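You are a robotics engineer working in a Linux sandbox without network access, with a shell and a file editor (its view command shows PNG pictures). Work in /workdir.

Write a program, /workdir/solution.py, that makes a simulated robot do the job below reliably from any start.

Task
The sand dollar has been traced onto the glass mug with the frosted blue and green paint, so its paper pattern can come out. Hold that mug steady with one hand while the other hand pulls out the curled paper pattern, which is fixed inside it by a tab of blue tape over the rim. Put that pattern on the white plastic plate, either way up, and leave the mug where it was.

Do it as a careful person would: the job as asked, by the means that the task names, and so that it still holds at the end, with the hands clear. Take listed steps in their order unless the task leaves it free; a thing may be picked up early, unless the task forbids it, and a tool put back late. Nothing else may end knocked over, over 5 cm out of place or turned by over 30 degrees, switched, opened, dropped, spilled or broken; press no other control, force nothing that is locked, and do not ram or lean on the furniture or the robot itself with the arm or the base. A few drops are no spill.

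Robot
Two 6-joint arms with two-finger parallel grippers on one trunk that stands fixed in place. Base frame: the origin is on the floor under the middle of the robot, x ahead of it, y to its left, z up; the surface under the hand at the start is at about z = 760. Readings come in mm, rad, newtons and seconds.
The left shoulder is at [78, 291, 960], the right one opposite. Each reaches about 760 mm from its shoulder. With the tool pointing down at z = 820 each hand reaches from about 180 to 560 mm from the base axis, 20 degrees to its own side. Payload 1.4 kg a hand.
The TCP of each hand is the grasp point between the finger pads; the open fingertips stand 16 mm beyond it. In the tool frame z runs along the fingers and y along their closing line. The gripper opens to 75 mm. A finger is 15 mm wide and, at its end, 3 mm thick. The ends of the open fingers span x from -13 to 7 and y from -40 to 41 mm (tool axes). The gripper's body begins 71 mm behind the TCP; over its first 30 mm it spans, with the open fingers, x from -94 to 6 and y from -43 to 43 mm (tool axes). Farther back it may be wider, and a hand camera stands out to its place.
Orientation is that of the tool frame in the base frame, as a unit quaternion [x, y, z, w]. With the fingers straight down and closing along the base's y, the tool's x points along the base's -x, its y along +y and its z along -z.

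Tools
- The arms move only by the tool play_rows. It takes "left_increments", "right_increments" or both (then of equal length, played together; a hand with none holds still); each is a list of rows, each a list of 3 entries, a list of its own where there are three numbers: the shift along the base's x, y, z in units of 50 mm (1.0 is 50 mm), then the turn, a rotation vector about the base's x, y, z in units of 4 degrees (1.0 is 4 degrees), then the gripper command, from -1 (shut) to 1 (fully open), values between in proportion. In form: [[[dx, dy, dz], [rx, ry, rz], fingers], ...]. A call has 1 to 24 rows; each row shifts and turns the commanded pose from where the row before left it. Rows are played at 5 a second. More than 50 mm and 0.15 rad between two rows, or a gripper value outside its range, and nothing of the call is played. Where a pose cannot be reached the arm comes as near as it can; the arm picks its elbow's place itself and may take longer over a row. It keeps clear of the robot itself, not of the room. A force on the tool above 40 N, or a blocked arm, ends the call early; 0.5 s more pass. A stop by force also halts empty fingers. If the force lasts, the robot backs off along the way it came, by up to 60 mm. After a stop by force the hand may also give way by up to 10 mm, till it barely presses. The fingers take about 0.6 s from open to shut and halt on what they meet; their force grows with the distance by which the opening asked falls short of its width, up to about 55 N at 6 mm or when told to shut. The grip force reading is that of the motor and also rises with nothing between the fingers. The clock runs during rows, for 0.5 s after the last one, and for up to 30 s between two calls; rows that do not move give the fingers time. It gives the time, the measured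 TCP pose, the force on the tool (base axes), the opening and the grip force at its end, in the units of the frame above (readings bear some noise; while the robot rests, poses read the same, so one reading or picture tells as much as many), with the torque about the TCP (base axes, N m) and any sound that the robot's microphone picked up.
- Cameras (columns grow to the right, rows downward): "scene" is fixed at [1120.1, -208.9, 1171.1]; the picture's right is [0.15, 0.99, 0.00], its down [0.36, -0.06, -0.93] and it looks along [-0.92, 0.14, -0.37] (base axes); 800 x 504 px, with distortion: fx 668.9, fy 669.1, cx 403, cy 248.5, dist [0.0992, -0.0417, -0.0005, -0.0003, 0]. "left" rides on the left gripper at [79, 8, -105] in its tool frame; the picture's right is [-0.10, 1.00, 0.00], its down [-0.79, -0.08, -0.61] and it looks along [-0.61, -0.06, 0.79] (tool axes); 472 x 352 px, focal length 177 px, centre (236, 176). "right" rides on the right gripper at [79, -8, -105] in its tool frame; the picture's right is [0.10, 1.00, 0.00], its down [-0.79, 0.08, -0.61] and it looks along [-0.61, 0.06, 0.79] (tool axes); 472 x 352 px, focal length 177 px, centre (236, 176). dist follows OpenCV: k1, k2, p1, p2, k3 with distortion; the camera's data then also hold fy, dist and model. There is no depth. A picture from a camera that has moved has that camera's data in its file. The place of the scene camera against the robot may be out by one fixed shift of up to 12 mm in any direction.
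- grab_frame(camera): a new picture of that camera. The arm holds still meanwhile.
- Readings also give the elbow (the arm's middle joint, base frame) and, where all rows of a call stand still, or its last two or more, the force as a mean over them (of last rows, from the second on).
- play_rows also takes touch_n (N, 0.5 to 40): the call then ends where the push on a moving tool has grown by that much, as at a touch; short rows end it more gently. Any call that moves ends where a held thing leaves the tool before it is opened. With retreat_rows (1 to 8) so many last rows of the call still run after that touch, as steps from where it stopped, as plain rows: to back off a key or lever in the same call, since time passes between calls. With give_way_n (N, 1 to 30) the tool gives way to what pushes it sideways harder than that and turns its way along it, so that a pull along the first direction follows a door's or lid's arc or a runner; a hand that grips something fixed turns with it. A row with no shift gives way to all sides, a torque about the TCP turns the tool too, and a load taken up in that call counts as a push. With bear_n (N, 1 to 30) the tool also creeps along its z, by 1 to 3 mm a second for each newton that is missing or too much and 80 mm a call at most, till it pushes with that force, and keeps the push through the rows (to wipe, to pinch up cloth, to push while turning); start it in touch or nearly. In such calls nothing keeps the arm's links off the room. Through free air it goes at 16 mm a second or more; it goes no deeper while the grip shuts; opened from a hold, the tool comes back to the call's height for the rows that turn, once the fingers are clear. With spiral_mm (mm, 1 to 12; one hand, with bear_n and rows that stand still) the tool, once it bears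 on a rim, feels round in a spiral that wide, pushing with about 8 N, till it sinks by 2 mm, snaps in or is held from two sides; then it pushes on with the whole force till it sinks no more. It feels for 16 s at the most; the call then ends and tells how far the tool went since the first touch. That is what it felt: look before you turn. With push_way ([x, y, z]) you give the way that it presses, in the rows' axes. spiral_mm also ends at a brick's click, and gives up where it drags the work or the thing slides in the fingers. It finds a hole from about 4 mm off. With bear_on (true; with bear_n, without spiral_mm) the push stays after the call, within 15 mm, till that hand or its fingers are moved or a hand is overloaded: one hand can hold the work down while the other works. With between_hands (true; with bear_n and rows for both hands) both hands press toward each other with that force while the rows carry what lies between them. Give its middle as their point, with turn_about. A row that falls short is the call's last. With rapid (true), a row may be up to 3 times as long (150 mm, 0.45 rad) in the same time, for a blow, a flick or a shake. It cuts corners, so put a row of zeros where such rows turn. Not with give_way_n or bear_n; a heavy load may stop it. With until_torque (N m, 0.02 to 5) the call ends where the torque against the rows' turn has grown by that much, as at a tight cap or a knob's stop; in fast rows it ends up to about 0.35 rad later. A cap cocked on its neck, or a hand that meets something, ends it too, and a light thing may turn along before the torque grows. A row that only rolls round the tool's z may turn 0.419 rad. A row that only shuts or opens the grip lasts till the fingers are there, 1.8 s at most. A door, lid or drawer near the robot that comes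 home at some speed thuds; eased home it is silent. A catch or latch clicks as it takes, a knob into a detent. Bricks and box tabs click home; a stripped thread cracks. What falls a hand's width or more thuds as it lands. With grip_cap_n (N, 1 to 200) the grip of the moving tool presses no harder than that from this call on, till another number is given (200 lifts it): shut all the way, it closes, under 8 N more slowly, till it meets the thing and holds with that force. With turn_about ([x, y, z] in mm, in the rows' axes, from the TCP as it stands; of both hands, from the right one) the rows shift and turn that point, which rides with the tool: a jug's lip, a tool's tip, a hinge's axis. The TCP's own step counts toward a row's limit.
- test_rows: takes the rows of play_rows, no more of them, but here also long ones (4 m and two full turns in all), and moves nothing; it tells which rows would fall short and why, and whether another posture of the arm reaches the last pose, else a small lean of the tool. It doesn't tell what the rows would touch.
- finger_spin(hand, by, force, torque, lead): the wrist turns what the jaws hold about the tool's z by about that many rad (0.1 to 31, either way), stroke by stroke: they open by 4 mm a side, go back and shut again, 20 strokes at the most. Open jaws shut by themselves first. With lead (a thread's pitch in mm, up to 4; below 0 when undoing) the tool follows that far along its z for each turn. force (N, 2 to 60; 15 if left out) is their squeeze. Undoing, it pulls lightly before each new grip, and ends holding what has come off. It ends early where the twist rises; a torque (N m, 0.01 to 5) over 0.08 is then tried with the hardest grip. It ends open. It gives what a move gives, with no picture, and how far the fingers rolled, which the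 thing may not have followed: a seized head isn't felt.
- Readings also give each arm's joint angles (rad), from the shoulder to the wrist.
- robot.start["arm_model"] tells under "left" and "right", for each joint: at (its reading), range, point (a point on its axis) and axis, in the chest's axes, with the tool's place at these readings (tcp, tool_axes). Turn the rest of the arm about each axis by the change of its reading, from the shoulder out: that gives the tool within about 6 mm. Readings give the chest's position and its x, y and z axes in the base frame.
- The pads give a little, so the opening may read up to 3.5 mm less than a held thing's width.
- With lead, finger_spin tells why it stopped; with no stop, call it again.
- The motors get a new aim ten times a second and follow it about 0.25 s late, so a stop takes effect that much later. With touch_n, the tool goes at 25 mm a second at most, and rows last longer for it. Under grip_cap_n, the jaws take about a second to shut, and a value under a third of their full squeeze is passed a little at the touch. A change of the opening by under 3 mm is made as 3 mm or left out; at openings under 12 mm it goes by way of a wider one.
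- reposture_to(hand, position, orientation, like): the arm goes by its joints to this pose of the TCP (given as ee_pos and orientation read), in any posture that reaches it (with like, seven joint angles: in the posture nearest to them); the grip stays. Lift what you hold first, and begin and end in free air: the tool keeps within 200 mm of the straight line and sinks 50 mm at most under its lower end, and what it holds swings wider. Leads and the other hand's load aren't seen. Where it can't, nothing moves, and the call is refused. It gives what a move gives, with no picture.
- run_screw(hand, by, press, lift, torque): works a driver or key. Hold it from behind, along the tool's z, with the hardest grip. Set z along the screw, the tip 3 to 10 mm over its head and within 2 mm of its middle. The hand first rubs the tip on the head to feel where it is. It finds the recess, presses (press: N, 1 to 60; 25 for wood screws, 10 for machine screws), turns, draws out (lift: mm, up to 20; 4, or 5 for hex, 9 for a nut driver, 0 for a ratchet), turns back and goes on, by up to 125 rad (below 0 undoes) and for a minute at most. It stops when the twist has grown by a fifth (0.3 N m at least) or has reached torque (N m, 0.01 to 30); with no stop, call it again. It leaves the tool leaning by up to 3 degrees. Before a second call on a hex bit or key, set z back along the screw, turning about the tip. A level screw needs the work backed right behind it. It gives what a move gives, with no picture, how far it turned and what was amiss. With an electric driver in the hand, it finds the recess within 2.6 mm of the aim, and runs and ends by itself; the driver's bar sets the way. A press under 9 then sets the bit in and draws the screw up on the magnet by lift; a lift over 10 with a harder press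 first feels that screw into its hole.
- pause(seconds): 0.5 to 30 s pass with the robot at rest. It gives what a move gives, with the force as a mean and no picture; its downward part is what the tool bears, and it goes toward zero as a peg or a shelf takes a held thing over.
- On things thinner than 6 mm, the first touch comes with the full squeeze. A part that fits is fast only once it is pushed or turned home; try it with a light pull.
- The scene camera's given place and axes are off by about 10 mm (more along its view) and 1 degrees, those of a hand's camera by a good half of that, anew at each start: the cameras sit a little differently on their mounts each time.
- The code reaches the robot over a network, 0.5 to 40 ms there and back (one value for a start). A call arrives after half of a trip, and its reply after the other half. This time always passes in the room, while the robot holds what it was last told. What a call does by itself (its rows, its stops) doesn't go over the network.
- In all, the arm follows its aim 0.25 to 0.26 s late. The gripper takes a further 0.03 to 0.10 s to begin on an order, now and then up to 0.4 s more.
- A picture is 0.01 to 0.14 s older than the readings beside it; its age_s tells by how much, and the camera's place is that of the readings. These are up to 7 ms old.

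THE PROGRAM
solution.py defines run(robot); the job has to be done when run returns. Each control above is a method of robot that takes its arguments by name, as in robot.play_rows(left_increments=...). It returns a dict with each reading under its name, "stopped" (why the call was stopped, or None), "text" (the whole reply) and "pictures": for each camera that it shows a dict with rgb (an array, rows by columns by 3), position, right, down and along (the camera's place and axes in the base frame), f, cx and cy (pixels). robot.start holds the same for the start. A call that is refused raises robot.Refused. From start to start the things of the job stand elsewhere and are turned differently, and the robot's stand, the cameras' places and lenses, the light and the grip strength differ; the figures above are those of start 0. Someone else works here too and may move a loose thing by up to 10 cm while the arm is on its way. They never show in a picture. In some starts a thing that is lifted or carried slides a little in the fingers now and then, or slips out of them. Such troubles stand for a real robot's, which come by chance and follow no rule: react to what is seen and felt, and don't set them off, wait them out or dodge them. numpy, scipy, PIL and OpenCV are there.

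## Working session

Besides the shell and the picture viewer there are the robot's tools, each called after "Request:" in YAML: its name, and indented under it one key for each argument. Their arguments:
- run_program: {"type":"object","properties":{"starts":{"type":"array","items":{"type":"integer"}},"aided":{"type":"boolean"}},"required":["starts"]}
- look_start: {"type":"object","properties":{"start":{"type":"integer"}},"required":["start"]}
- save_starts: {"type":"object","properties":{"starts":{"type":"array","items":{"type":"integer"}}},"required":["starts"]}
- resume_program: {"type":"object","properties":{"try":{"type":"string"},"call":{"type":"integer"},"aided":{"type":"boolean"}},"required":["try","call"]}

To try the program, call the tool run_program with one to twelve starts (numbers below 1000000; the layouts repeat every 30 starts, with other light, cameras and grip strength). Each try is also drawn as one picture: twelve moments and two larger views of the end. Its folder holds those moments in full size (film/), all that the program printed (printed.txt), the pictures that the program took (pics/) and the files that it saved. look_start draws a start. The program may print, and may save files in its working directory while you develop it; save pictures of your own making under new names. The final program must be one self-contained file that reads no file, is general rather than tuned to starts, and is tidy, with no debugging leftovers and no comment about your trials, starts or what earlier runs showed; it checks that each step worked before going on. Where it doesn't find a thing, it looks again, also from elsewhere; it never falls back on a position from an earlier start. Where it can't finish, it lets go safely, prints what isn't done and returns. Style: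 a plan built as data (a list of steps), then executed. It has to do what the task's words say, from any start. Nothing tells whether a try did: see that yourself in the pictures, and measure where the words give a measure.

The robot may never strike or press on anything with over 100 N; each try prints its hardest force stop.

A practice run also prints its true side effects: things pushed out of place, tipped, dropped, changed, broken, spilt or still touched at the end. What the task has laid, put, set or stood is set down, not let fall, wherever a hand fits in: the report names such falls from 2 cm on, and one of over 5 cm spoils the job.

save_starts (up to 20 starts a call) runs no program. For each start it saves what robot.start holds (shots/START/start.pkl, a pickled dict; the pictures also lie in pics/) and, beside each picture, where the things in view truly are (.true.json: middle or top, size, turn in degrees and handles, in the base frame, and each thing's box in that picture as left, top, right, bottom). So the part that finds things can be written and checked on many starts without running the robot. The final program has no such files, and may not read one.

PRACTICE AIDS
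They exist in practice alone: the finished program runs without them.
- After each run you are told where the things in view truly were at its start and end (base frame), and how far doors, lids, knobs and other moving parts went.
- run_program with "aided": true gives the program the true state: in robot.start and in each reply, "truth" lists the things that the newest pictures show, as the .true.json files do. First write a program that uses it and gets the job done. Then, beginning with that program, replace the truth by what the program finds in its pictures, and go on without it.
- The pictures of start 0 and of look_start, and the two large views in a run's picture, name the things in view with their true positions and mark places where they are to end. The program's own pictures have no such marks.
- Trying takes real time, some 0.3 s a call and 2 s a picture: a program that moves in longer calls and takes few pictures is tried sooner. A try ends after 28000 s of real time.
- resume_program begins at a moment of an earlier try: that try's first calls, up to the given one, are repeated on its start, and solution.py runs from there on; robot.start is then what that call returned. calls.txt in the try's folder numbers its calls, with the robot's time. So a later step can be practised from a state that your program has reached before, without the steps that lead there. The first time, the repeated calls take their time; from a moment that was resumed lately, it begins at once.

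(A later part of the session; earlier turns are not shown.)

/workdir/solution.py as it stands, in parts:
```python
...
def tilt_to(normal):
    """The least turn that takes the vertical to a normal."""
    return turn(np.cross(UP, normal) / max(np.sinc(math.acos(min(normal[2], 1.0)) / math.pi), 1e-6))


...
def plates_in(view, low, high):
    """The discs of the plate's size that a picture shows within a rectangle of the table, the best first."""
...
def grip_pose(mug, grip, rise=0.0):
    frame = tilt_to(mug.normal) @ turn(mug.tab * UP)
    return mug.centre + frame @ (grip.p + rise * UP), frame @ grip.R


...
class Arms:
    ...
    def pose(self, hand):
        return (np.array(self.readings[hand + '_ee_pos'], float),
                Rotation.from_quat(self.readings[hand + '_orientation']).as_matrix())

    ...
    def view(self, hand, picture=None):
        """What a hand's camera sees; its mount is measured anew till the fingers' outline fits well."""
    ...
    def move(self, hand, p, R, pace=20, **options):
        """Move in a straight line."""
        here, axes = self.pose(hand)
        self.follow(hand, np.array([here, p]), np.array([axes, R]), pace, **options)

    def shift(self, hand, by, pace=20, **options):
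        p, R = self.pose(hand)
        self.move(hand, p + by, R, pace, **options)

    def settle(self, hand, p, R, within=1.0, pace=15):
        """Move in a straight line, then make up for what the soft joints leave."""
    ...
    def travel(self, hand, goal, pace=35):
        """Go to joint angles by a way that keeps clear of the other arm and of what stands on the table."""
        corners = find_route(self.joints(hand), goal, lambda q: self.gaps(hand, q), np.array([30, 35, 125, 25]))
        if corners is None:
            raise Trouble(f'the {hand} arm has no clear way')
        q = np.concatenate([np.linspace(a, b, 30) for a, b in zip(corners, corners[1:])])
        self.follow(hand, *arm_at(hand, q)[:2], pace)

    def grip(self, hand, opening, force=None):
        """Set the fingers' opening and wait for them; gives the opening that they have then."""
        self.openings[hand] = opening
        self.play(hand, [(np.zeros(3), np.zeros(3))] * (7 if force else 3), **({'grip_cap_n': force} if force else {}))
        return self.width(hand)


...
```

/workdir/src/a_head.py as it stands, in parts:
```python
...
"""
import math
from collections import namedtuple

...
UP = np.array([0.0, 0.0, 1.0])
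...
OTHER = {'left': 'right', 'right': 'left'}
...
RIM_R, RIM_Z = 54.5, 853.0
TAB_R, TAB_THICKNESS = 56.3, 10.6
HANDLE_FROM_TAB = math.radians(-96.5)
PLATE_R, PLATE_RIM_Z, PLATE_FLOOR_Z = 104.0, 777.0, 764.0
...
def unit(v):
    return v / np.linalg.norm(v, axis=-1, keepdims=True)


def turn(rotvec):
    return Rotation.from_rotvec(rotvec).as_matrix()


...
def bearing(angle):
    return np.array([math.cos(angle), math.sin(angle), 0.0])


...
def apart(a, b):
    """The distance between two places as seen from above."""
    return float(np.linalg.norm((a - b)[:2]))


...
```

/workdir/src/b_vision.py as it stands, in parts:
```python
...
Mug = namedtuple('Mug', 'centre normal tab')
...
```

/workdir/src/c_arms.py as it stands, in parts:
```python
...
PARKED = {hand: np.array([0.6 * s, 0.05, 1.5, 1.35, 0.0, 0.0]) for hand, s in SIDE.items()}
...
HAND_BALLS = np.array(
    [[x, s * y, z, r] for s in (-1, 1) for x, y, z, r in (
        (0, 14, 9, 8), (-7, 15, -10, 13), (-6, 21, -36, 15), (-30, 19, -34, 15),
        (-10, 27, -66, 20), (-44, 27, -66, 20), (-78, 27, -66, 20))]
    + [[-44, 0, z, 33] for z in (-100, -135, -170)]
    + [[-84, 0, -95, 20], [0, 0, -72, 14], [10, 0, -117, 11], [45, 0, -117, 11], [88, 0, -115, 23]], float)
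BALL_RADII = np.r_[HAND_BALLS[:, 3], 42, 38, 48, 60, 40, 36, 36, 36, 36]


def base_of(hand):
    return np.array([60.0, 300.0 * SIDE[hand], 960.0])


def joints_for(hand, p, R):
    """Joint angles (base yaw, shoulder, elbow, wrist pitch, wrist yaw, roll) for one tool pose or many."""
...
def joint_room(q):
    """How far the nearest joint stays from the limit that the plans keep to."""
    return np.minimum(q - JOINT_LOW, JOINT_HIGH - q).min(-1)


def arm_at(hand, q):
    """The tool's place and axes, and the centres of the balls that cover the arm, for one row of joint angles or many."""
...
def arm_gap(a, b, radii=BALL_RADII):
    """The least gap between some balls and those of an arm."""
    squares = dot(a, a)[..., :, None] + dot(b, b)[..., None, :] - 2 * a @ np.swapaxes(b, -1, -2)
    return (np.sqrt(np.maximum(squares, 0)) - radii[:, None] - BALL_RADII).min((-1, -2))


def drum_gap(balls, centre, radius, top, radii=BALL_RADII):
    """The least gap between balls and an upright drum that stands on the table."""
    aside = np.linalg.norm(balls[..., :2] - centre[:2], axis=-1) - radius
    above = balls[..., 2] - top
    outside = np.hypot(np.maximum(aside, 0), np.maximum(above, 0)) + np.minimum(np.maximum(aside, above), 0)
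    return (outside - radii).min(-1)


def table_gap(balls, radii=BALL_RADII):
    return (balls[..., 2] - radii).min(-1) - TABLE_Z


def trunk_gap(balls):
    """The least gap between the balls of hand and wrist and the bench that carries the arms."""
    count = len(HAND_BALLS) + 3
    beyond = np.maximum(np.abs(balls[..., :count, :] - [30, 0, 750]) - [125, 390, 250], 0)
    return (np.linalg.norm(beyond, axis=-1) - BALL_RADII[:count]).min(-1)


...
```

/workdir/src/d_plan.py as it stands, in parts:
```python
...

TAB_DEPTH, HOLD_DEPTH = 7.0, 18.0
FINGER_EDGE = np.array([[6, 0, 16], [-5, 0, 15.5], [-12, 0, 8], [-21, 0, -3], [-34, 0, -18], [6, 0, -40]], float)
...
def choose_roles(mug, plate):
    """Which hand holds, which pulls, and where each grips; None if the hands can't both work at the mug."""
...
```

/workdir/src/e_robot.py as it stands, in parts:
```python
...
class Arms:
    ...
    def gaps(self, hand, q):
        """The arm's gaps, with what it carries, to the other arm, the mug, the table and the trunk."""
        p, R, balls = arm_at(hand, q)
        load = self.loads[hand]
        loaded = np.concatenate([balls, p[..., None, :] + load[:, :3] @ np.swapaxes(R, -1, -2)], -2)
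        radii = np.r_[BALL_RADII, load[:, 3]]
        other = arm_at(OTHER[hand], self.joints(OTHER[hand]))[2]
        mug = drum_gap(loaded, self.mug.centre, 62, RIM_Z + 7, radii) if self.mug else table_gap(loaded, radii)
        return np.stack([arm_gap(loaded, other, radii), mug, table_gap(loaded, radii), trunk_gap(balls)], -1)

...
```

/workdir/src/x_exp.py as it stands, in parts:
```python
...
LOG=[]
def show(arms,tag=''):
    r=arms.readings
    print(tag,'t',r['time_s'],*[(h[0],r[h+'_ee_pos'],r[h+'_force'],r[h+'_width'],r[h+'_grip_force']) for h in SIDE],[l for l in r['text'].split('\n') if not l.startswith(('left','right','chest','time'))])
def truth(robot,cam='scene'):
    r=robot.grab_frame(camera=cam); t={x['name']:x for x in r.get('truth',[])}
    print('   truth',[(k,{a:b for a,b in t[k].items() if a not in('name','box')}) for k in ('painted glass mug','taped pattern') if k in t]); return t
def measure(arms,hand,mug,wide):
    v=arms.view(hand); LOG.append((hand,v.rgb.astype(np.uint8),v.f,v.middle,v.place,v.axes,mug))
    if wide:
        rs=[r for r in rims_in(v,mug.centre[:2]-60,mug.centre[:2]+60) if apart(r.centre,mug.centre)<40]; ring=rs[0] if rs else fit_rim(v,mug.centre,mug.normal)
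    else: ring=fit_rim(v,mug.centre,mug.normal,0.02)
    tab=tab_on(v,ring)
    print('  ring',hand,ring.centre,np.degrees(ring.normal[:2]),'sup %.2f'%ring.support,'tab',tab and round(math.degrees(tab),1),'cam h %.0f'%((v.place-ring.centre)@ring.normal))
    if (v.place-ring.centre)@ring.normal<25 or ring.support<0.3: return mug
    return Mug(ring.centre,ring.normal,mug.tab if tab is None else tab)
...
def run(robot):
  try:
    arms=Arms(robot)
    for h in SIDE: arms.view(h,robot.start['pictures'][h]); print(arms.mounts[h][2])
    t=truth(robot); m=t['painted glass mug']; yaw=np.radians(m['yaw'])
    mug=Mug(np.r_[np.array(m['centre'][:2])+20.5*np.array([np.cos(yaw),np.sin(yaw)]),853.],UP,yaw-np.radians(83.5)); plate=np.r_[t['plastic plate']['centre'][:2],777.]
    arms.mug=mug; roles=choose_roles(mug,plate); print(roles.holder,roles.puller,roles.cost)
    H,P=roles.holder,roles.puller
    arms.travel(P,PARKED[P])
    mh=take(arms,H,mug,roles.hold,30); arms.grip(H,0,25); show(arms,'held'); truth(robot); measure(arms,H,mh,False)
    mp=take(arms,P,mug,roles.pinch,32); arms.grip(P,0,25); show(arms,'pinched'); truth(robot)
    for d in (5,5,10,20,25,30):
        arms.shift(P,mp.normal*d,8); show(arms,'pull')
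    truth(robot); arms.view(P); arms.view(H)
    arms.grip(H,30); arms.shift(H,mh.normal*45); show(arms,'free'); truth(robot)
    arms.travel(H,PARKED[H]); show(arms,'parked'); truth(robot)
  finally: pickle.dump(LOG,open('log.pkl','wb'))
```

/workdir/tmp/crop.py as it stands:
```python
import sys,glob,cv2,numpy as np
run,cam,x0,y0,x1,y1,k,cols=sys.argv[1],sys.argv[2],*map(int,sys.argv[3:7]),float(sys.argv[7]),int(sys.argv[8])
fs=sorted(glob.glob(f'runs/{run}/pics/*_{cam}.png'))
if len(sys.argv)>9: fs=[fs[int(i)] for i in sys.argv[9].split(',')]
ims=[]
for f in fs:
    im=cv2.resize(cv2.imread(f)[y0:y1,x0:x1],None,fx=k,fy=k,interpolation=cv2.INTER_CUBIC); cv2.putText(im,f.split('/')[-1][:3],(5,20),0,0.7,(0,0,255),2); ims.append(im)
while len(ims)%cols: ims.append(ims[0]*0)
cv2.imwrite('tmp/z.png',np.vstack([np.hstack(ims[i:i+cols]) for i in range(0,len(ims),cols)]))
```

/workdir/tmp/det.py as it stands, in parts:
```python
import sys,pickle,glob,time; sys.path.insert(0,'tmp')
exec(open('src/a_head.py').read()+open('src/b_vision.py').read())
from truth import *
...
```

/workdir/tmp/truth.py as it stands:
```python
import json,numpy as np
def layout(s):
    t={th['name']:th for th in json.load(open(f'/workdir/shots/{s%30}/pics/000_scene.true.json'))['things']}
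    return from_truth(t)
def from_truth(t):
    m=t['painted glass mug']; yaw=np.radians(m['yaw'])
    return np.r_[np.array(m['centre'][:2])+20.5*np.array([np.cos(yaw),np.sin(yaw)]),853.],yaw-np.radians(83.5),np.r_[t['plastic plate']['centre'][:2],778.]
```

```bash
cd /workdir; for s in 0 14 7; do head -22 runs/008_start$s/printed.txt | cut -c1-330; echo; done
```

```text
1.0
1.0
   truth [('painted glass mug', {'centre': [465.0, 138.0, 807.0], 'size': [153.0, 112.0, 94.0], 'yaw': -123.0, 'tilt': 0, 'foot_top_z': [760.0, 854.0]}), ('taped pattern', {'centre': [412.0, 130.0, 822.0], 'size': [56.0, 41.0, 77.0], 'yaw': -123.0, 'tilt': 0, 'foot_top_z': [783.0, 860.0]})]
left right 3.704115206816578
hover t 7.1 ('l', [504.3, 107.1, 914.9], [-11.1, 2.3, -2.3], 30.4, 0.1) ('r', [300.1, -464.2, 1043.5], [0.1, 1.2, -0.9], 75.0, 0.1) []
  ring left [452.8 123.9 854.7] [2.4 1. ] sup 0.77 tab 153.0 cam h 174
  ring left [452.7 124.  855.4] [2.4 1. ] sup 0.75 tab 153.0 cam h 171
  ring left [453.2 123.9 855.6] [2.3 0.9] sup 0.75 tab 153.0 cam h 148
  ring left [454.9 124.2 855.3] [2.4 1. ] sup 0.62 tab 152.8 cam h 113
   err [-1.4 -0.  -0.5]
held t 18.5 ('l', [503.3, 109.8, 850.2], [0.9, 0.3, 2.1], 6.2, 48.2) ('r', [300.2, -464.4, 1043.8], [-0.9, 0.7, -0.6], 75.0, 0.1) []
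   truth [('painted glass mug', {'centre': [464.0, 138.0, 808.0], 'size': [153.0, 112.0, 94.0], 'yaw': -123.0, 'tilt': 1, 'foot_top_z': [759.0, 856.0]}), ('taped pattern', {'centre': [411.0, 130.0, 821.0], 'size': [56.0, 41.0, 77.0], 'yaw': -123.0, 'tilt': 1, 'foot_top_z': [782.0, 860.0]})]
  ring left [453.2 124.1 855.8] [1.3 1.2] sup 0.49 tab 152.8 cam h 110
hover t 23.6 ('l', [502.8, 109.9, 850.6], [0.1, 0.3, 2.1], 6.1, 47.4) ('r', [400.4, 136.7, 927.6], [1.0, 0.8, 0.6], 32.3, 0.1) []
  ring right [458.3 131.4 865.1] [-3.5 -0.1] sup 0.57 tab 151.0 cam h 75
  ring right [458.4 130.2 864.9] [-3.3  0.3] sup 0.61 tab 151.5 cam h 74
  ring right [458.5 129.  864.8] [-3.3  0.4] sup 0.48 tab 148.2 cam h 42
  ring right [471.1 135.7 862.8] [-4.7  1. ] sup 0.35 tab None cam h 19
   err [ 0.4  0.  -0.4]
pinched t 35.9 ('l', [502.7, 109.7, 851.0], [0.9, -0.1, 1.2], 6.1, 47.3) ('r', [407.4, 152.4, 869.8], [-0.1, -0.4, 1.4], 9.1, 24.4) ['heard: pop']
   truth [('painted glass mug', {'centre': [464.0, 138.0, 808.0], 'size': [153.0, 112.0, 94.0], 'yaw': -123.0, 'tilt': 2, 'foot_top_z': [759.0, 857.0]}), ('taped pattern', {'centre': [412.0, 131.0, 818.0], 'size': [56.0, 41.0, 77.0], 'yaw': -125.0, 'tilt': 1, 'foot_top_z': [779.0, 857.0]})]
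pull t 36.7 ('l', [502.7, 109.7, 851.0], [0.4, 0.6, 1.4], 6.1, 47.5) ('r', [407.1, 152.7, 870.0], [-1.7, -2.0, -0.6], 9.1, 24.9) []

1.0
1.0
   truth [('painted glass mug', {'centre': [353.0, 39.0, 807.0], 'size': [153.0, 112.0, 94.0], 'yaw': -47.0, 'tilt': 0, 'foot_top_z': [760.0, 854.0]}), ('taped pattern', {'centre': [348.0, -14.0, 822.0], 'size': [56.0, 41.0, 77.0], 'yaw': -47.0, 'tilt': 0, 'foot_top_z': [783.0, 860.0]})]
left right 3.0752220387496956
hover t 6.9 ('l', [382.2, 76.9, 909.0], [5.3, -3.3, 0.4], 30.0, 0.0) ('r', [300.6, -463.4, 1039.0], [0.6, -0.1, -0.4], 75.0, 0.0) []
  ring left [364.8  22.  854. ] [-1.4 -0.7] sup 0.57 tab 232.2 cam h 87
  ring left [364.9  21.9 854.1] [-1.3 -0.8] sup 0.62 tab 232.5 cam h 89
  ring left [364.1  22.1 853.6] [-1.1 -1.1] sup 0.57 tab 234.2 cam h 62
  ring left [363.8  21.3 854.3] [-2.  -0.5] sup 0.37 tab None cam h 30
   err [ 0.4  0.4 -1.3]
held t 17.6 ('l', [375.6, 74.2, 853.5], [1.3, -0.9, 0.6], 4.5, 27.3) ('r', [300.6, -463.7, 1039.6], [0.8, 0.2, -1.4], 75.0, 0.1) []
   truth [('painted glass mug', {'centre': [355.0, 38.0, 807.0], 'size': [153.0, 112.0, 94.0], 'yaw': -44.0, 'tilt': 0, 'foot_top_z': [760.0, 855.0]}), ('taped pattern', {'centre': [353.0, -15.0, 822.0], 'size': [56.0, 41.0, 77.0], 'yaw': -44.0, 'tilt': 0, 'foot_top_z': [783.0, 860.0]})]
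  ring left [370.7  13.3 849.5] [ 1.2 -1.1] sup 0.31 tab 241.0 cam h 28
hover t 21.6 ('l', [375.6, 74.2, 853.6], [0.4, -1.2, 0.3], 4.5, 27.0) ('r', [330.6, -20.4, 931.6], [-2.2, -1.3, 0.4], 31.8, 0.1) []
  ring right [373.1  32.7 858.6] [-2.  -1.5] sup 0.60 tab 233.8 cam h 184
  ring right [372.9  32.4 857.8] [-2.2 -1.4] sup 0.58 tab 233.8 cam h 179
  ring right [370.9  30.9 858. ] [-2.2 -1.7] sup 0.62 tab 234.2 cam h 145
  ring right [371.   29.7 858.3] [-2.3 -1.8] sup 0.43 tab 234.8 cam h 118
   err [-0.7  1.3 -1.1]
pinched t 32.0 ('l', [375.5, 73.9, 853.7], [0.8, -0.7, 0.1], 4.5, 27.5) ('r', [338.2, -12.6, 863.2], [-1.4, -0.2, 0.6], 10.0, 24.9) ['heard: pop']
   truth [('painted glass mug', {'centre': [355.0, 38.0, 807.0], 'size': [153.0, 112.0, 94.0], 'yaw': -44.0, 'tilt': 0, 'foot_top_z': [760.0, 855.0]}), ('taped pattern', {'centre': [354.0, -15.0, 821.0], 'size': [56.0, 41.0, 77.0], 'yaw': -43.0, 'tilt': 2, 'foot_top_z': [782.0, 861.0]})]
pull t 32.8 ('l', [375.5, 73.9, 853.7], [1.4, 0.0, -0.4], 4.5, 27.3) ('r', [337.9, -12.8, 863.6], [-0.8, 1.6, -1.2], 10.0, 25.0) []

0.975
1.0
   truth [('painted glass mug', {'centre': [416.0, 249.0, 807.0], 'size': [153.0, 112.0, 94.0], 'yaw': 151.0, 'tilt': 0, 'foot_top_z': [760.0, 854.0]}), ('taped pattern', {'centre': [404.0, 301.0, 822.0], 'size': [56.0, 41.0, 77.0], 'yaw': 151.0, 'tilt': 0, 'foot_top_z': [783.0, 860.0]})]
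right left 5.046319994278231
hover t 6.6 ('l', [303.5, 465.0, 1042.0], [-0.6, -0.3, -2.1], 74.9, 0.1) ('r', [346.0, 243.9, 914.4], [-4.9, -7.2, -0.4], 30.4, 0.1) []
  ring right [393.3 266.5 863.2] [ 0.7 -2.1] sup 0.63 tab 69.8 cam h 56
  ring right [393.3 266.1 863. ] [ 0.7 -2.2] sup 0.61 tab 69.8 cam h 57
  ring right [395.1 264.2 863.4] [ 0.7 -1.6] sup 0.55 tab 69.5 cam h 30
  ring right [420.  324.1 870.7] [ 1.6 -4.8] sup 0.69 tab None cam h 0
   err [-0.3  0.2 -0.4]
held t 15.9 ('l', [303.0, 464.7, 1042.8], [0.9, -0.4, -2.0], 74.9, 0.1) ('r', [343.2, 250.8, 860.0], [-3.1, -4.3, 0.5], 5.8, 23.5) []
   truth [('painted glass mug', {'centre': [414.0, 254.0, 807.0], 'size': [153.0, 112.0, 94.0], 'yaw': 155.0, 'tilt': 1, 'foot_top_z': [759.0, 856.0]}), ('taped pattern', {'centre': [399.0, 305.0, 822.0], 'size': [56.0, 41.0, 77.0], 'yaw': 155.0, 'tilt': 1, 'foot_top_z': [783.0, 861.0]})]
  ring right [391.7 278.1 867.7] [ 1.9 -5.9] sup 0.23 tab None cam h 2
hover t 18.8 ('l', [412.1, 312.9, 927.9], [-4.5, 0.8, -0.3], 31.7, 0.1) ('r', [343.4, 250.8, 860.1], [-2.9, -3.4, 1.0], 5.8, 23.8) []
  ring left [393.8 262.4 852.7] [ 1.8 -1.2] sup 0.70 tab 68.2 cam h 172
  ring left [392.6 263.3 853.2] [ 2.3 -1.1] sup 0.68 tab 68.0 cam h 168
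  ring left [394.  264.5 853.1] [ 1.8 -0.6] sup 0.63 tab 67.8 cam h 139
  ring left [393.9 263.7 853.3] [ 1.9 -0.1] sup 0.47 tab 67.2 cam h 113
   err [-1.4  0.9  0.4]
pinched t 33.1 ('l', [413.1, 314.0, 864.3], [-2.2, -1.1, 1.1], 10.2, 22.3) ('r', [343.9, 251.5, 860.9], [-2.1, -3.7, 1.0], 5.8, 23.8) ['heard: pop']
   truth [('painted glass mug', {'centre': [415.0, 254.0, 807.0], 'size': [153.0, 112.0, 94.0], 'yaw': 155.0, 'tilt': 1, 'foot_top_z': [758.0, 857.0]}), ('taped pattern', {'centre': [400.0, 304.0, 822.0], 'size': [56.0, 41.0, 77.0], 'yaw': 153.0, 'tilt': 2, 'foot_top_z': [782.0, 862.0]})]
pull t 33.9 ('l', [412.7, 314.2, 866.9], [-3.4, 0.2, -1.7], 10.2, 21.8) ('r', [343.9, 251.5, 860.9], [-3.0, -3.1, 1.6], 5.8, 23.6) []
```

View /workdir/runs/008_start0/film.png

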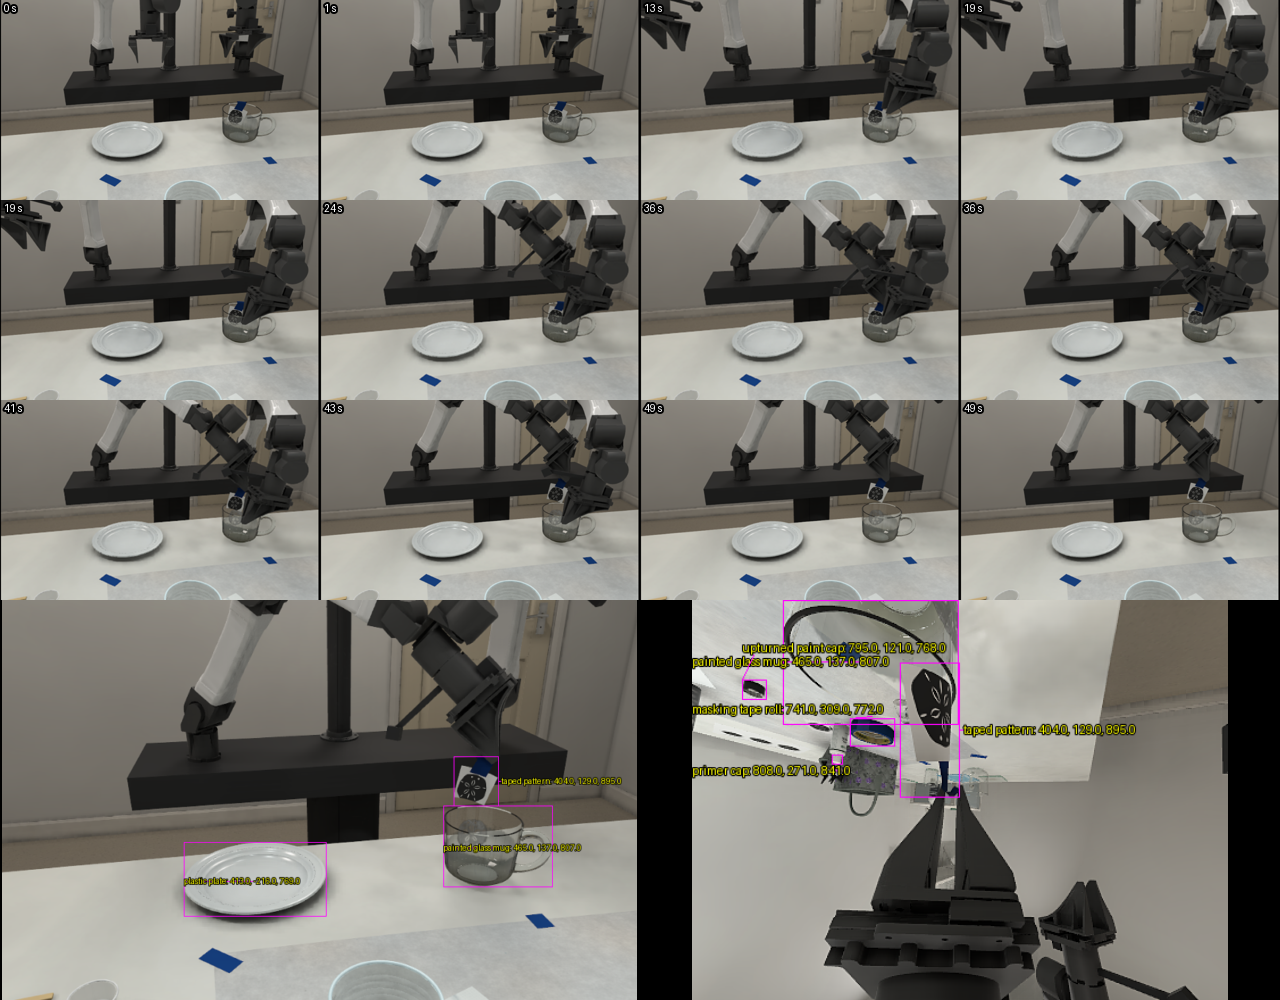

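```bash
cd /workdir; ls runs/008_start0/pics | grep png | tr '\n' ' '; python tmp/crop.py 008_start0 right 130 40 370 250 2 3
```

```text
000_left.png 000_right.png 000_scene.png 001_scene.png 005_left.png 007_left.png 015_left.png 018_left.png 021_scene.png 022_left.png 025_right.png 027_right.png 035_right.png 038_right.png 041_scene.png 049_scene.png 050_right.png 051_left.png 054_scene.png 056_scene.png 
```

View /workdir/tmp/z.png

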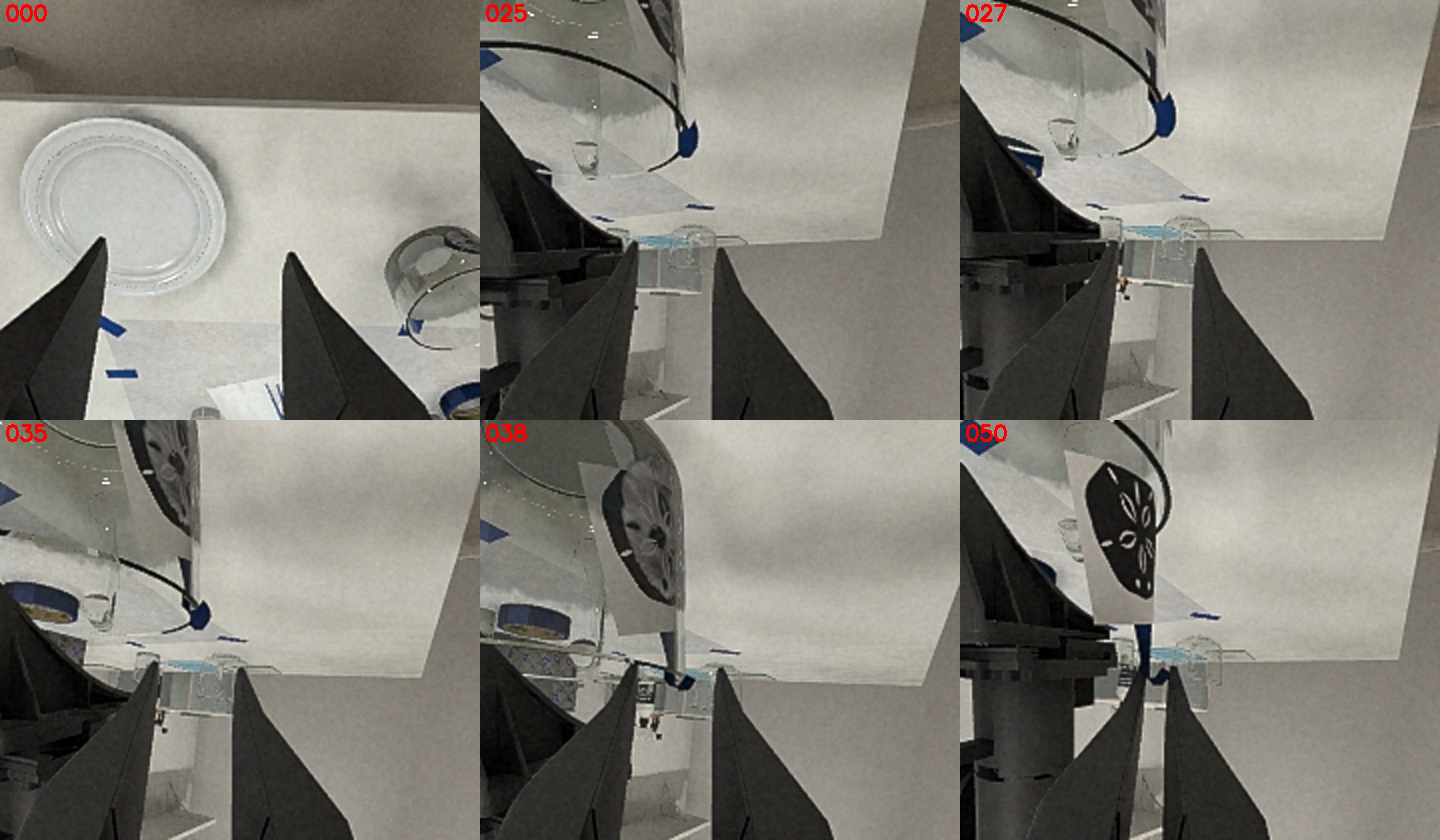

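```bash
cd /workdir; sed -i 's/TAB_DEPTH, HOLD_DEPTH = 7.0, 18.0/TAB_DEPTH, HOLD_DEPTH = 11.0, 18.0/' src/d_plan.py
cat >> src/d_plan.py <<'EOF'


def pattern_outline():
    """Points along the paper's edges and at the tab, in the mug's frame."""
    corners = np.array([[42, -11], [59, -53], [-3, -70], [-21, -28]], float)
    edges = np.concatenate([np.linspace(a, b, 3, endpoint=False) for a, b in zip(corners, np.roll(corners, -1, 0))])
    paper = [51 * bearing(math.radians(angle)) + height * UP for angle, height in edges]
    return np.array(paper + [[TAB_R, -13, 3], [TAB_R, 13, 3]])


PATTERN = pattern_outline()
Laying = namedtuple('Laying', 'cost p R')


def tipped_off(p, R, opening, share=1.0):
    """The pose to which a slanting, open tool turns about its lower fingertip, so that what lies on that slides off."""
    tip = p + R @ [0, -np.sign(R[2, 1]) * opening / 2, 16]
    steeper = turn(share * max(math.acos(-R[2, 2]) - 0.4, 0) * unit(np.cross(R[:, 2], -UP)))
    return tip + steeper @ (p - tip) - share * 14 * unit(R[:, 2] * [1, 1, 0]), steeper @ R


def choose_laying(hand, held, plate, mug):
    """The tool's pose, from the middle of the plate's floor, that sets the held pattern down flattest; or None."""
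    floor = np.r_[plate[:2], PLATE_FLOOR_Z]
    other = arm_at(OTHER[hand], PARKED[OTHER[hand]])[2]
    choices = []
    for heading, pitch, way, roll in itertools.product(range(-105, 106, 15), (26, 31, 37, 44, 52), (-1, 1), (-15, 0, 15)):
        z = math.cos(math.radians(pitch)) * bearing(math.radians(heading)) - math.sin(math.radians(pitch)) * UP
        x = way * unit(np.cross(UP, z))
        R = np.c_[x, np.cross(z, x), z] @ turn(math.radians(roll) * UP)
        points = held @ R.T
        p = np.r_[-points[:, :2].mean(0), 3 - points[:, 2].min()]
        off_p, off_R = tipped_off(p, R, LET_GO_OPENING)
        q = joints_for(hand, floor + np.array([p, p + 70 * UP, off_p, off_p + 70 * UP]), np.array([R, R, off_R, off_R]))
        room = joint_room(q).min()
        if room < 0:
            continue
        balls = arm_at(hand, q)[2]
        over_plate = drum_gap(balls[0, BODY], floor, PLATE_R, PLATE_RIM_Z + 2, BALL_RADII[BODY])
        lowest_tip = p[2] + 16 * z[2] - LET_GO_OPENING / 2 * abs(R[2, 1])
        clear = min(drum_gap(balls, mug.centre, 95, RIM_Z).min(), trunk_gap(balls).min(), arm_gap(balls, other).min() - 10)
        if over_plate > 6 and lowest_tip > 8 and clear > 15:
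            cost = (points[:, 2].mean() + p[2]) / 4 + max(0.15 - room, 0) * 12 + max(40 - clear, 0) / 15 + abs(heading) / 200
            choices.append(Laying(cost, p, R))
    return min(choices, key=lambda laying: laying.cost, default=None)
EOF
python - <<'EOF'
s=open('src/c_arms.py').read()
s=s.replace("BALL_RADII = np.r_[HAND_BALLS[:, 3], 42, 38, 48, 60, 40, 36, 36, 36, 36]\n","BALL_RADII = np.r_[HAND_BALLS[:, 3], 42, 38, 48, 60, 40, 36, 36, 36, 36]\nBODY = BALL_RADII >= 20\n")
open('src/c_arms.py','w').write(s)
s=open('src/d_plan.py').read()
s=s.replace("TAB_DEPTH, HOLD_DEPTH = 11.0, 18.0\n","TAB_DEPTH, HOLD_DEPTH = 11.0, 18.0\nLET_GO_OPENING = 30.0\n")
open('src/d_plan.py','w').write(s)
s=open('src/a_head.py').read()
s=s.replace("import math\n","import itertools\nimport math\n")
open('src/a_head.py','w').write(s)
EOF
cat > tmp/lib.py <<'EOF'
import sys,glob,time,pickle; sys.path.insert(0,'/workdir/tmp')
exec(''.join(open(f).read() for f in sorted(glob.glob('/workdir/src/[a-w]_*.py'))))
from truth import *
np.set_printoptions(precision=1,suppress=True,linewidth=170)
EOF
cat > tmp/o.py <<'EOF'
from lib import *
for s in range(30):
    c,tab,plate=layout(s); mug=Mug(c,UP,tab); t=time.time(); r=choose_roles(mug,plate)
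    if not r: print(s,None); continue
    held=(PATTERN-r.pinch.p)@r.pinch.R; l=choose_laying(r.puller,held,plate,mug)
    if not l: print(s,'no laying'); continue
    z=l.R[:,2]
    print(s,r.puller,'lean %.0f'%math.degrees(math.acos(-r.pinch.R[2,2])),plate[:2],'cost %.1f'%l.cost,l.p,'head %.0f pitch %.0f'%(math.degrees(math.atan2(z[1],z[0])),math.degrees(math.asin(-z[2]))),'com %.0f'%(held@l.R.T+l.p)[:,2].mean(),joints_for(r.puller,l.p+np.r_[plate[:2],764],l.R),'%.1fs'%(time.time()-t))
EOF
python tmp/o.py
```

```text
0 right lean 48 [ 413. -216.] cost 4.2 [ 15.3 -32.7  36.8] head 45 pitch 31 com 16 [-0.3  0.6  2.4 -0.6  0.8  0.8] 0.6s
1 right lean 54 [ 432. -132.] cost 4.7 [-11.5 -40.5  31.2] head 45 pitch 37 com 18 [ 0.   0.5  2.5 -0.6  0.6  1. ] 0.3s
2 right lean 36 [ 518. -360.] cost 4.6 [-43.1  -5.7  33.9] head 0 pitch 37 com 18 [-0.4  0.6  2.5 -0.9  0.3  1.6] 0.3s
3 None
4 right lean 48 [ 408. -276.] cost 5.1 [-15.8 -39.5  34.4] head 45 pitch 37 com 19 [-0.5  0.5  2.3 -0.1  0.9  0.5] 0.3s
5 left lean 0 [ 411. -113.] cost 5.9 [-28.2  29.4  36.2] head -30 pitch 31 com 23 [-0.9  0.7  2.2 -0.8  0.3 -1.5] 0.3s
6 right lean 42 [ 346. -288.] cost 4.6 [-12.5 -41.6  30.9] head 60 pitch 37 com 17 [-0.6  0.6  2.2  0.4  0.9  0.1] 0.4s
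7 left lean 12 [ 355. -153.] cost 6.1 [-2.  42.2 34.1] head -60 pitch 26 com 23 [-0.8  0.8  2.2 -0.9 -0.2 -1.2] 0.3s
8 right lean 48 [ 416. -342.] cost 4.1 [ -3.1 -36.   36.8] head 15 pitch 31 com 16 [-0.6  0.6  2.6 -0.8  0.7  1. ] 0.3s
9 no laying
10 left lean 12 [476. -61.] cost 5.2 [-42.2  10.8  35.6] head 0 pitch 31 com 21 [-1.   0.9  1.7 -0.2  0.8  1.1] 0.3s
11 no laying
12 None
13 no laying
14 right lean 12 [ 407. -233.] cost 5.1 [-39.6  -7.7  36.6] head -30 pitch 26 com 16 [ 0.7  0.5  2.6 -0.6 -1.  -0.4] 0.8s
15 right lean 36 [ 520. -273.] cost 4.3 [-18.7 -29.8  42. ] head 0 pitch 31 com 17 [-0.2  0.6  2.5 -1.   0.1  1.5] 0.3s
16 left lean 6 [ 387. -164.] cost 6.6 [-31.   26.6  34.2] head -30 pitch 31 com 22 [-1.   0.7  2.1 -0.7  0.4 -1.6] 0.3s
17 None
18 right lean 0 [ 441. -378.] cost 5.2 [-37.3   9.8  43.8] head -45 pitch 26 com 20 [ 0.2  0.6  2.6 -0.8 -0.9 -0.7] 0.3s
19 no laying
20 None
21 no laying
22 right lean 12 [ 409. -374.] cost 4.4 [-38.1  13.2  36.6] head -60 pitch 26 com 16 [ 0.3  0.6  2.4 -0.3 -1.1 -0.2] 0.3s
23 left lean 12 [ 403. -192.] cost 6.9 [-30.1  13.4  51.4] head -60 pitch 37 com 23 [-1.1  0.8  1.9 -0.5  0.   1.8] 0.3s
24 left lean 0 [ 352. -141.] cost 6.9 [-8.9 38.2 43.2] head -60 pitch 37 com 26 [-0.8  0.6  2.2 -0.6 -0.2 -1.2] 0.3s
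25 None
26 no laying
27 left lean 0 [ 455. -120.] cost 5.2 [-30.9  14.8  45.7] head -45 pitch 26 com 20 [-1.   0.9  2.1 -0.9  0.2  1.8] 0.2s
28 right lean 48 [ 463. -300.] cost 4.1 [ -3.1 -36.   36.8] head 15 pitch 31 com 16 [-0.4  0.6  2.5 -0.9  0.6  1.2] 0.3s
29 left lean 0 [ 415. -220.] cost 5.4 [-26.   22.3  45.7] head -60 pitch 26 com 20 [-1.1  0.9  1.8 -0.8  0.   1.8] 0.2s
```

```bash
cd /workdir; python - <<'EOF'
s=open('src/c_arms.py').read()
s=s.replace('''def table_gap(''','''def mug_gap(balls, mug, radii=BALL_RADII):
    handle = mug.centre + 76 * bearing(mug.tab + HANDLE_FROM_TAB)
    return np.minimum(drum_gap(balls, mug.centre, 60, RIM_Z + 5, radii), drum_gap(balls, handle, 22, RIM_Z - 7, radii))


def table_gap(''')
open('src/c_arms.py','w').write(s)
s=open('src/d_plan.py').read()
s=s.replace("drum_gap(balls, mug.centre, 95, RIM_Z).min()","mug_gap(balls, mug).min()").replace("range(-105, 106, 15), (26, 31, 37, 44, 52)","range(-135, 136, 15), (26, 31, 37, 44, 52, 60)")
open('src/d_plan.py','w').write(s)
s=open('src/e_robot.py').read()
s=s.replace("drum_gap(loaded, self.mug.centre, 62, RIM_Z + 7, radii)","mug_gap(loaded, self.mug, radii)")
open('src/e_robot.py','w').write(s)
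EOF
python tmp/o.py | grep -v right
```

```text
3 None
5 left lean 0 [ 411. -113.] cost 5.9 [-28.2  29.4  36.2] head -30 pitch 31 com 23 [-0.9  0.7  2.2 -0.8  0.3 -1.5] 0.4s
7 left lean 12 [ 355. -153.] cost 6.1 [-2.  42.2 34.1] head -60 pitch 26 com 23 [-0.8  0.8  2.2 -0.9 -0.2 -1.2] 0.4s
9 no laying
10 left lean 12 [476. -61.] cost 5.2 [-42.2  10.8  35.6] head 0 pitch 31 com 21 [-1.   0.9  1.7 -0.2  0.8  1.1] 0.4s
11 no laying
12 None
13 no laying
16 left lean 6 [ 387. -164.] cost 5.6 [-23.1  33.8  34.2] head -45 pitch 31 com 22 [-0.9  0.8  2.1 -0.8  0.1 -1.4] 0.4s
17 None
19 no laying
20 None
21 no laying
23 left lean 12 [ 403. -192.] cost 7.0 [-28.3  10.2  58.3] head -60 pitch 44 com 27 [-1.1  0.8  1.8 -0.2  0.   1.8] 0.4s
24 left lean 0 [ 352. -141.] cost 6.2 [11.3 39.1 36.2] head -90 pitch 31 com 23 [-0.7  0.8  1.8 -0.3 -0.7 -0.7] 0.4s
25 None
26 no laying
27 left lean 0 [ 455. -120.] cost 5.2 [-30.9  14.8  45.7] head -45 pitch 26 com 20 [-1.   0.9  2.1 -0.9  0.2  1.8] 0.3s
29 left lean 0 [ 415. -220.] cost 5.4 [-26.   22.3  45.7] head -60 pitch 26 com 20 [-1.1  0.9  1.8 -0.8  0.   1.8] 0.3s
```

```bash
cd /workdir; cat > tmp/p.py <<'EOF'
from lib import *
for s in (9,11,13,19,21,26):
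    c,tab,plate=layout(s); mug=Mug(c,UP,tab); r=choose_roles(mug,plate)
    print(s,r.puller,c,plate,round(apart(plate,base_of(r.puller))),'lean %.0f'%math.degrees(math.acos(-r.pinch.R[2,2])))
for s in range(30):
    c,tab,plate=layout(s); print(s,c[:2],round(math.degrees(tab)%360),plate[:2],round(apart(plate,base_of('left'))),round(apart(plate,c)))
EOF
python tmp/p.py
```

```text
9 left [468.  -10.5 853. ] [ 411. -302.  778.] 697 lean 18
11 left [392.3  84.4 853. ] [ 414. -302.  778.] 698 lean 12
13 left [460.   86.6 853. ] [ 545. -208.  778.] 702 lean 54
19 left [531.  117.5 853. ] [ 481. -248.  778.] 691 lean 24
21 left [401.   59.5 853. ] [ 434. -273.  778.] 684 lean 48
26 left [342.9  -8.6 853. ] [ 433. -314.  778.] 718 lean 6
0 [453.8 120.8] 154 [ 413. -216.] 625 339
1 [492.1 128.7] 264 [ 432. -132.] 570 268
2 [572.6 -63. ] 312 [ 518. -360.] 803 302
3 [430.8 118.2] 242 [ 460. -245.] 676 364
4 [447.8  40.8] 312 [ 408. -276.] 673 319
5 [352.8 211.8] 130 [ 411. -113.] 542 330
6 [359.4  51.9] 308 [ 346. -288.] 654 340
7 [398.1 258.9] 68 [ 355. -153.] 541 414
8 [461.7  57.3] 162 [ 416. -342.] 734 402
9 [468.  -10.5] 131 [ 411. -302.] 697 297
10 [465.7 281.2] 324 [476. -61.] 551 342
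11 [392.3  84.4] 26 [ 414. -302.] 698 387
12 [ 514.6 -190. ] 123 [ 461. -407.] 813 224
13 [460.   86.6] 213 [ 545. -208.] 702 307
14 [367.  24.] 230 [ 407. -233.] 636 260
15 [490.1 121.7] 178 [ 520. -273.] 735 396
16 [426.   83.5] 131 [ 387. -164.] 568 251
17 [524.3 271.2] 202 [441. -18.] 496 301
18 [408.5 -88.3] 258 [ 441. -378.] 778 291
19 [531.  117.5] 63 [ 481. -248.] 691 369
20 [545.  383.7] 166 [506. -13.] 545 399
21 [401.   59.5] 63 [ 434. -273.] 684 334
22 [471.7 -29.4] 206 [ 409. -374.] 759 350
23 [421.5  -3.4] 100 [ 403. -192.] 600 189
24 [365.1 155. ] 120 [ 352. -141.] 529 296
25 [525.3 195.2] 202 [ 428. -200.] 621 407
26 [342.9  -8.6] 124 [ 433. -314.] 718 318
27 [493.4 223.8] 148 [ 455. -120.] 577 346
28 [427.3  28.9] 199 [ 463. -300.] 723 331
29 [431.6 119.3] 116 [ 415. -220.] 630 340
```

```bash
cd /workdir; python - <<'EOF'
s=open('src/x_exp.py').read()
s=s.replace("v.place,v.axes,mug))","v.place,v.axes,tuple(mug)))")
a=s.index("    for d in (5,5,10"); b=s.index("  finally")
s=s[:a]+'''    p,R=arms.pose(P); frame=tilt_to(mp.normal)@turn(mp.tab*UP); held=(PATTERN@frame.T+mp.centre-p)@R
    gp,gR=grip_pose(mp,roles.pinch)
    for d,i in ((12,0),(40,4),(70,6),(95,6)):
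        arms.move(P,gp+frame@[-i,0,d],gR,8); show(arms,'pull')
    truth(robot)
    arms.loads[P]=np.c_[held,np.full(len(held),8)]
    arms.grip(H,30); arms.shift(H,mh.normal*45); show(arms,'free')
    arms.travel(H,PARKED[H]); show(arms,'parked')
    l=choose_laying(P,held,plate,mug); floor=np.r_[plate[:2],PLATE_FLOOR_Z]; print('lay',l.p,l.R[:,2])
    arms.travel(P,joints_for(P,floor+l.p+70*UP,l.R),25); show(arms,'over plate')
    ring=None
    for rise in (70,30,0):
        v=arms.view(P); LOG.append((P,v.rgb.astype(np.uint8),v.f,v.middle,v.place,v.axes,plate))
        rs=plates_in(v,plate[:2]-60,plate[:2]+60); print('  plates',[(r.centre,np.degrees(r.normal[:2]),round(r.support,2)) for r in rs])
        if rs and (ring is None or rs[0].support>0.5): ring=rs[0]
        T=tilt_to(ring.normal); fl=ring.centre-(PLATE_RIM_Z-PLATE_FLOOR_Z)*ring.normal
        arms.settle(P,fl+T@(l.p+rise*UP),T@l.R,within=3 if rise else 1); show(arms,'lower'); truth(robot)
    v=arms.view(P); rs=plates_in(v,plate[:2]-60,plate[:2]+60); print('  plates',[(r.centre,np.degrees(r.normal[:2]),round(r.support,2)) for r in rs])
    arms.grip(P,18); show(arms,'open'); truth(robot); arms.view(P)
    arms.grip(P,30); show(arms,'open'); truth(robot); arms.view(P)
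    for k in range(3):
        p,R=arms.pose(P); arms.shift(P,-14*unit(R[:,2]*[1,1,0])+2*UP,10); show(arms,'back'); truth(robot); arms.view(P)
    arms.shift(P,70*UP); truth(robot); arms.view(P)
'''+s[b:]
open('src/x_exp.py','w').write(s)
EOF
cat src/[a-e]_*.py src/x_exp.py > solution.py; python -c "import solution"
```

```text
(no output)
```

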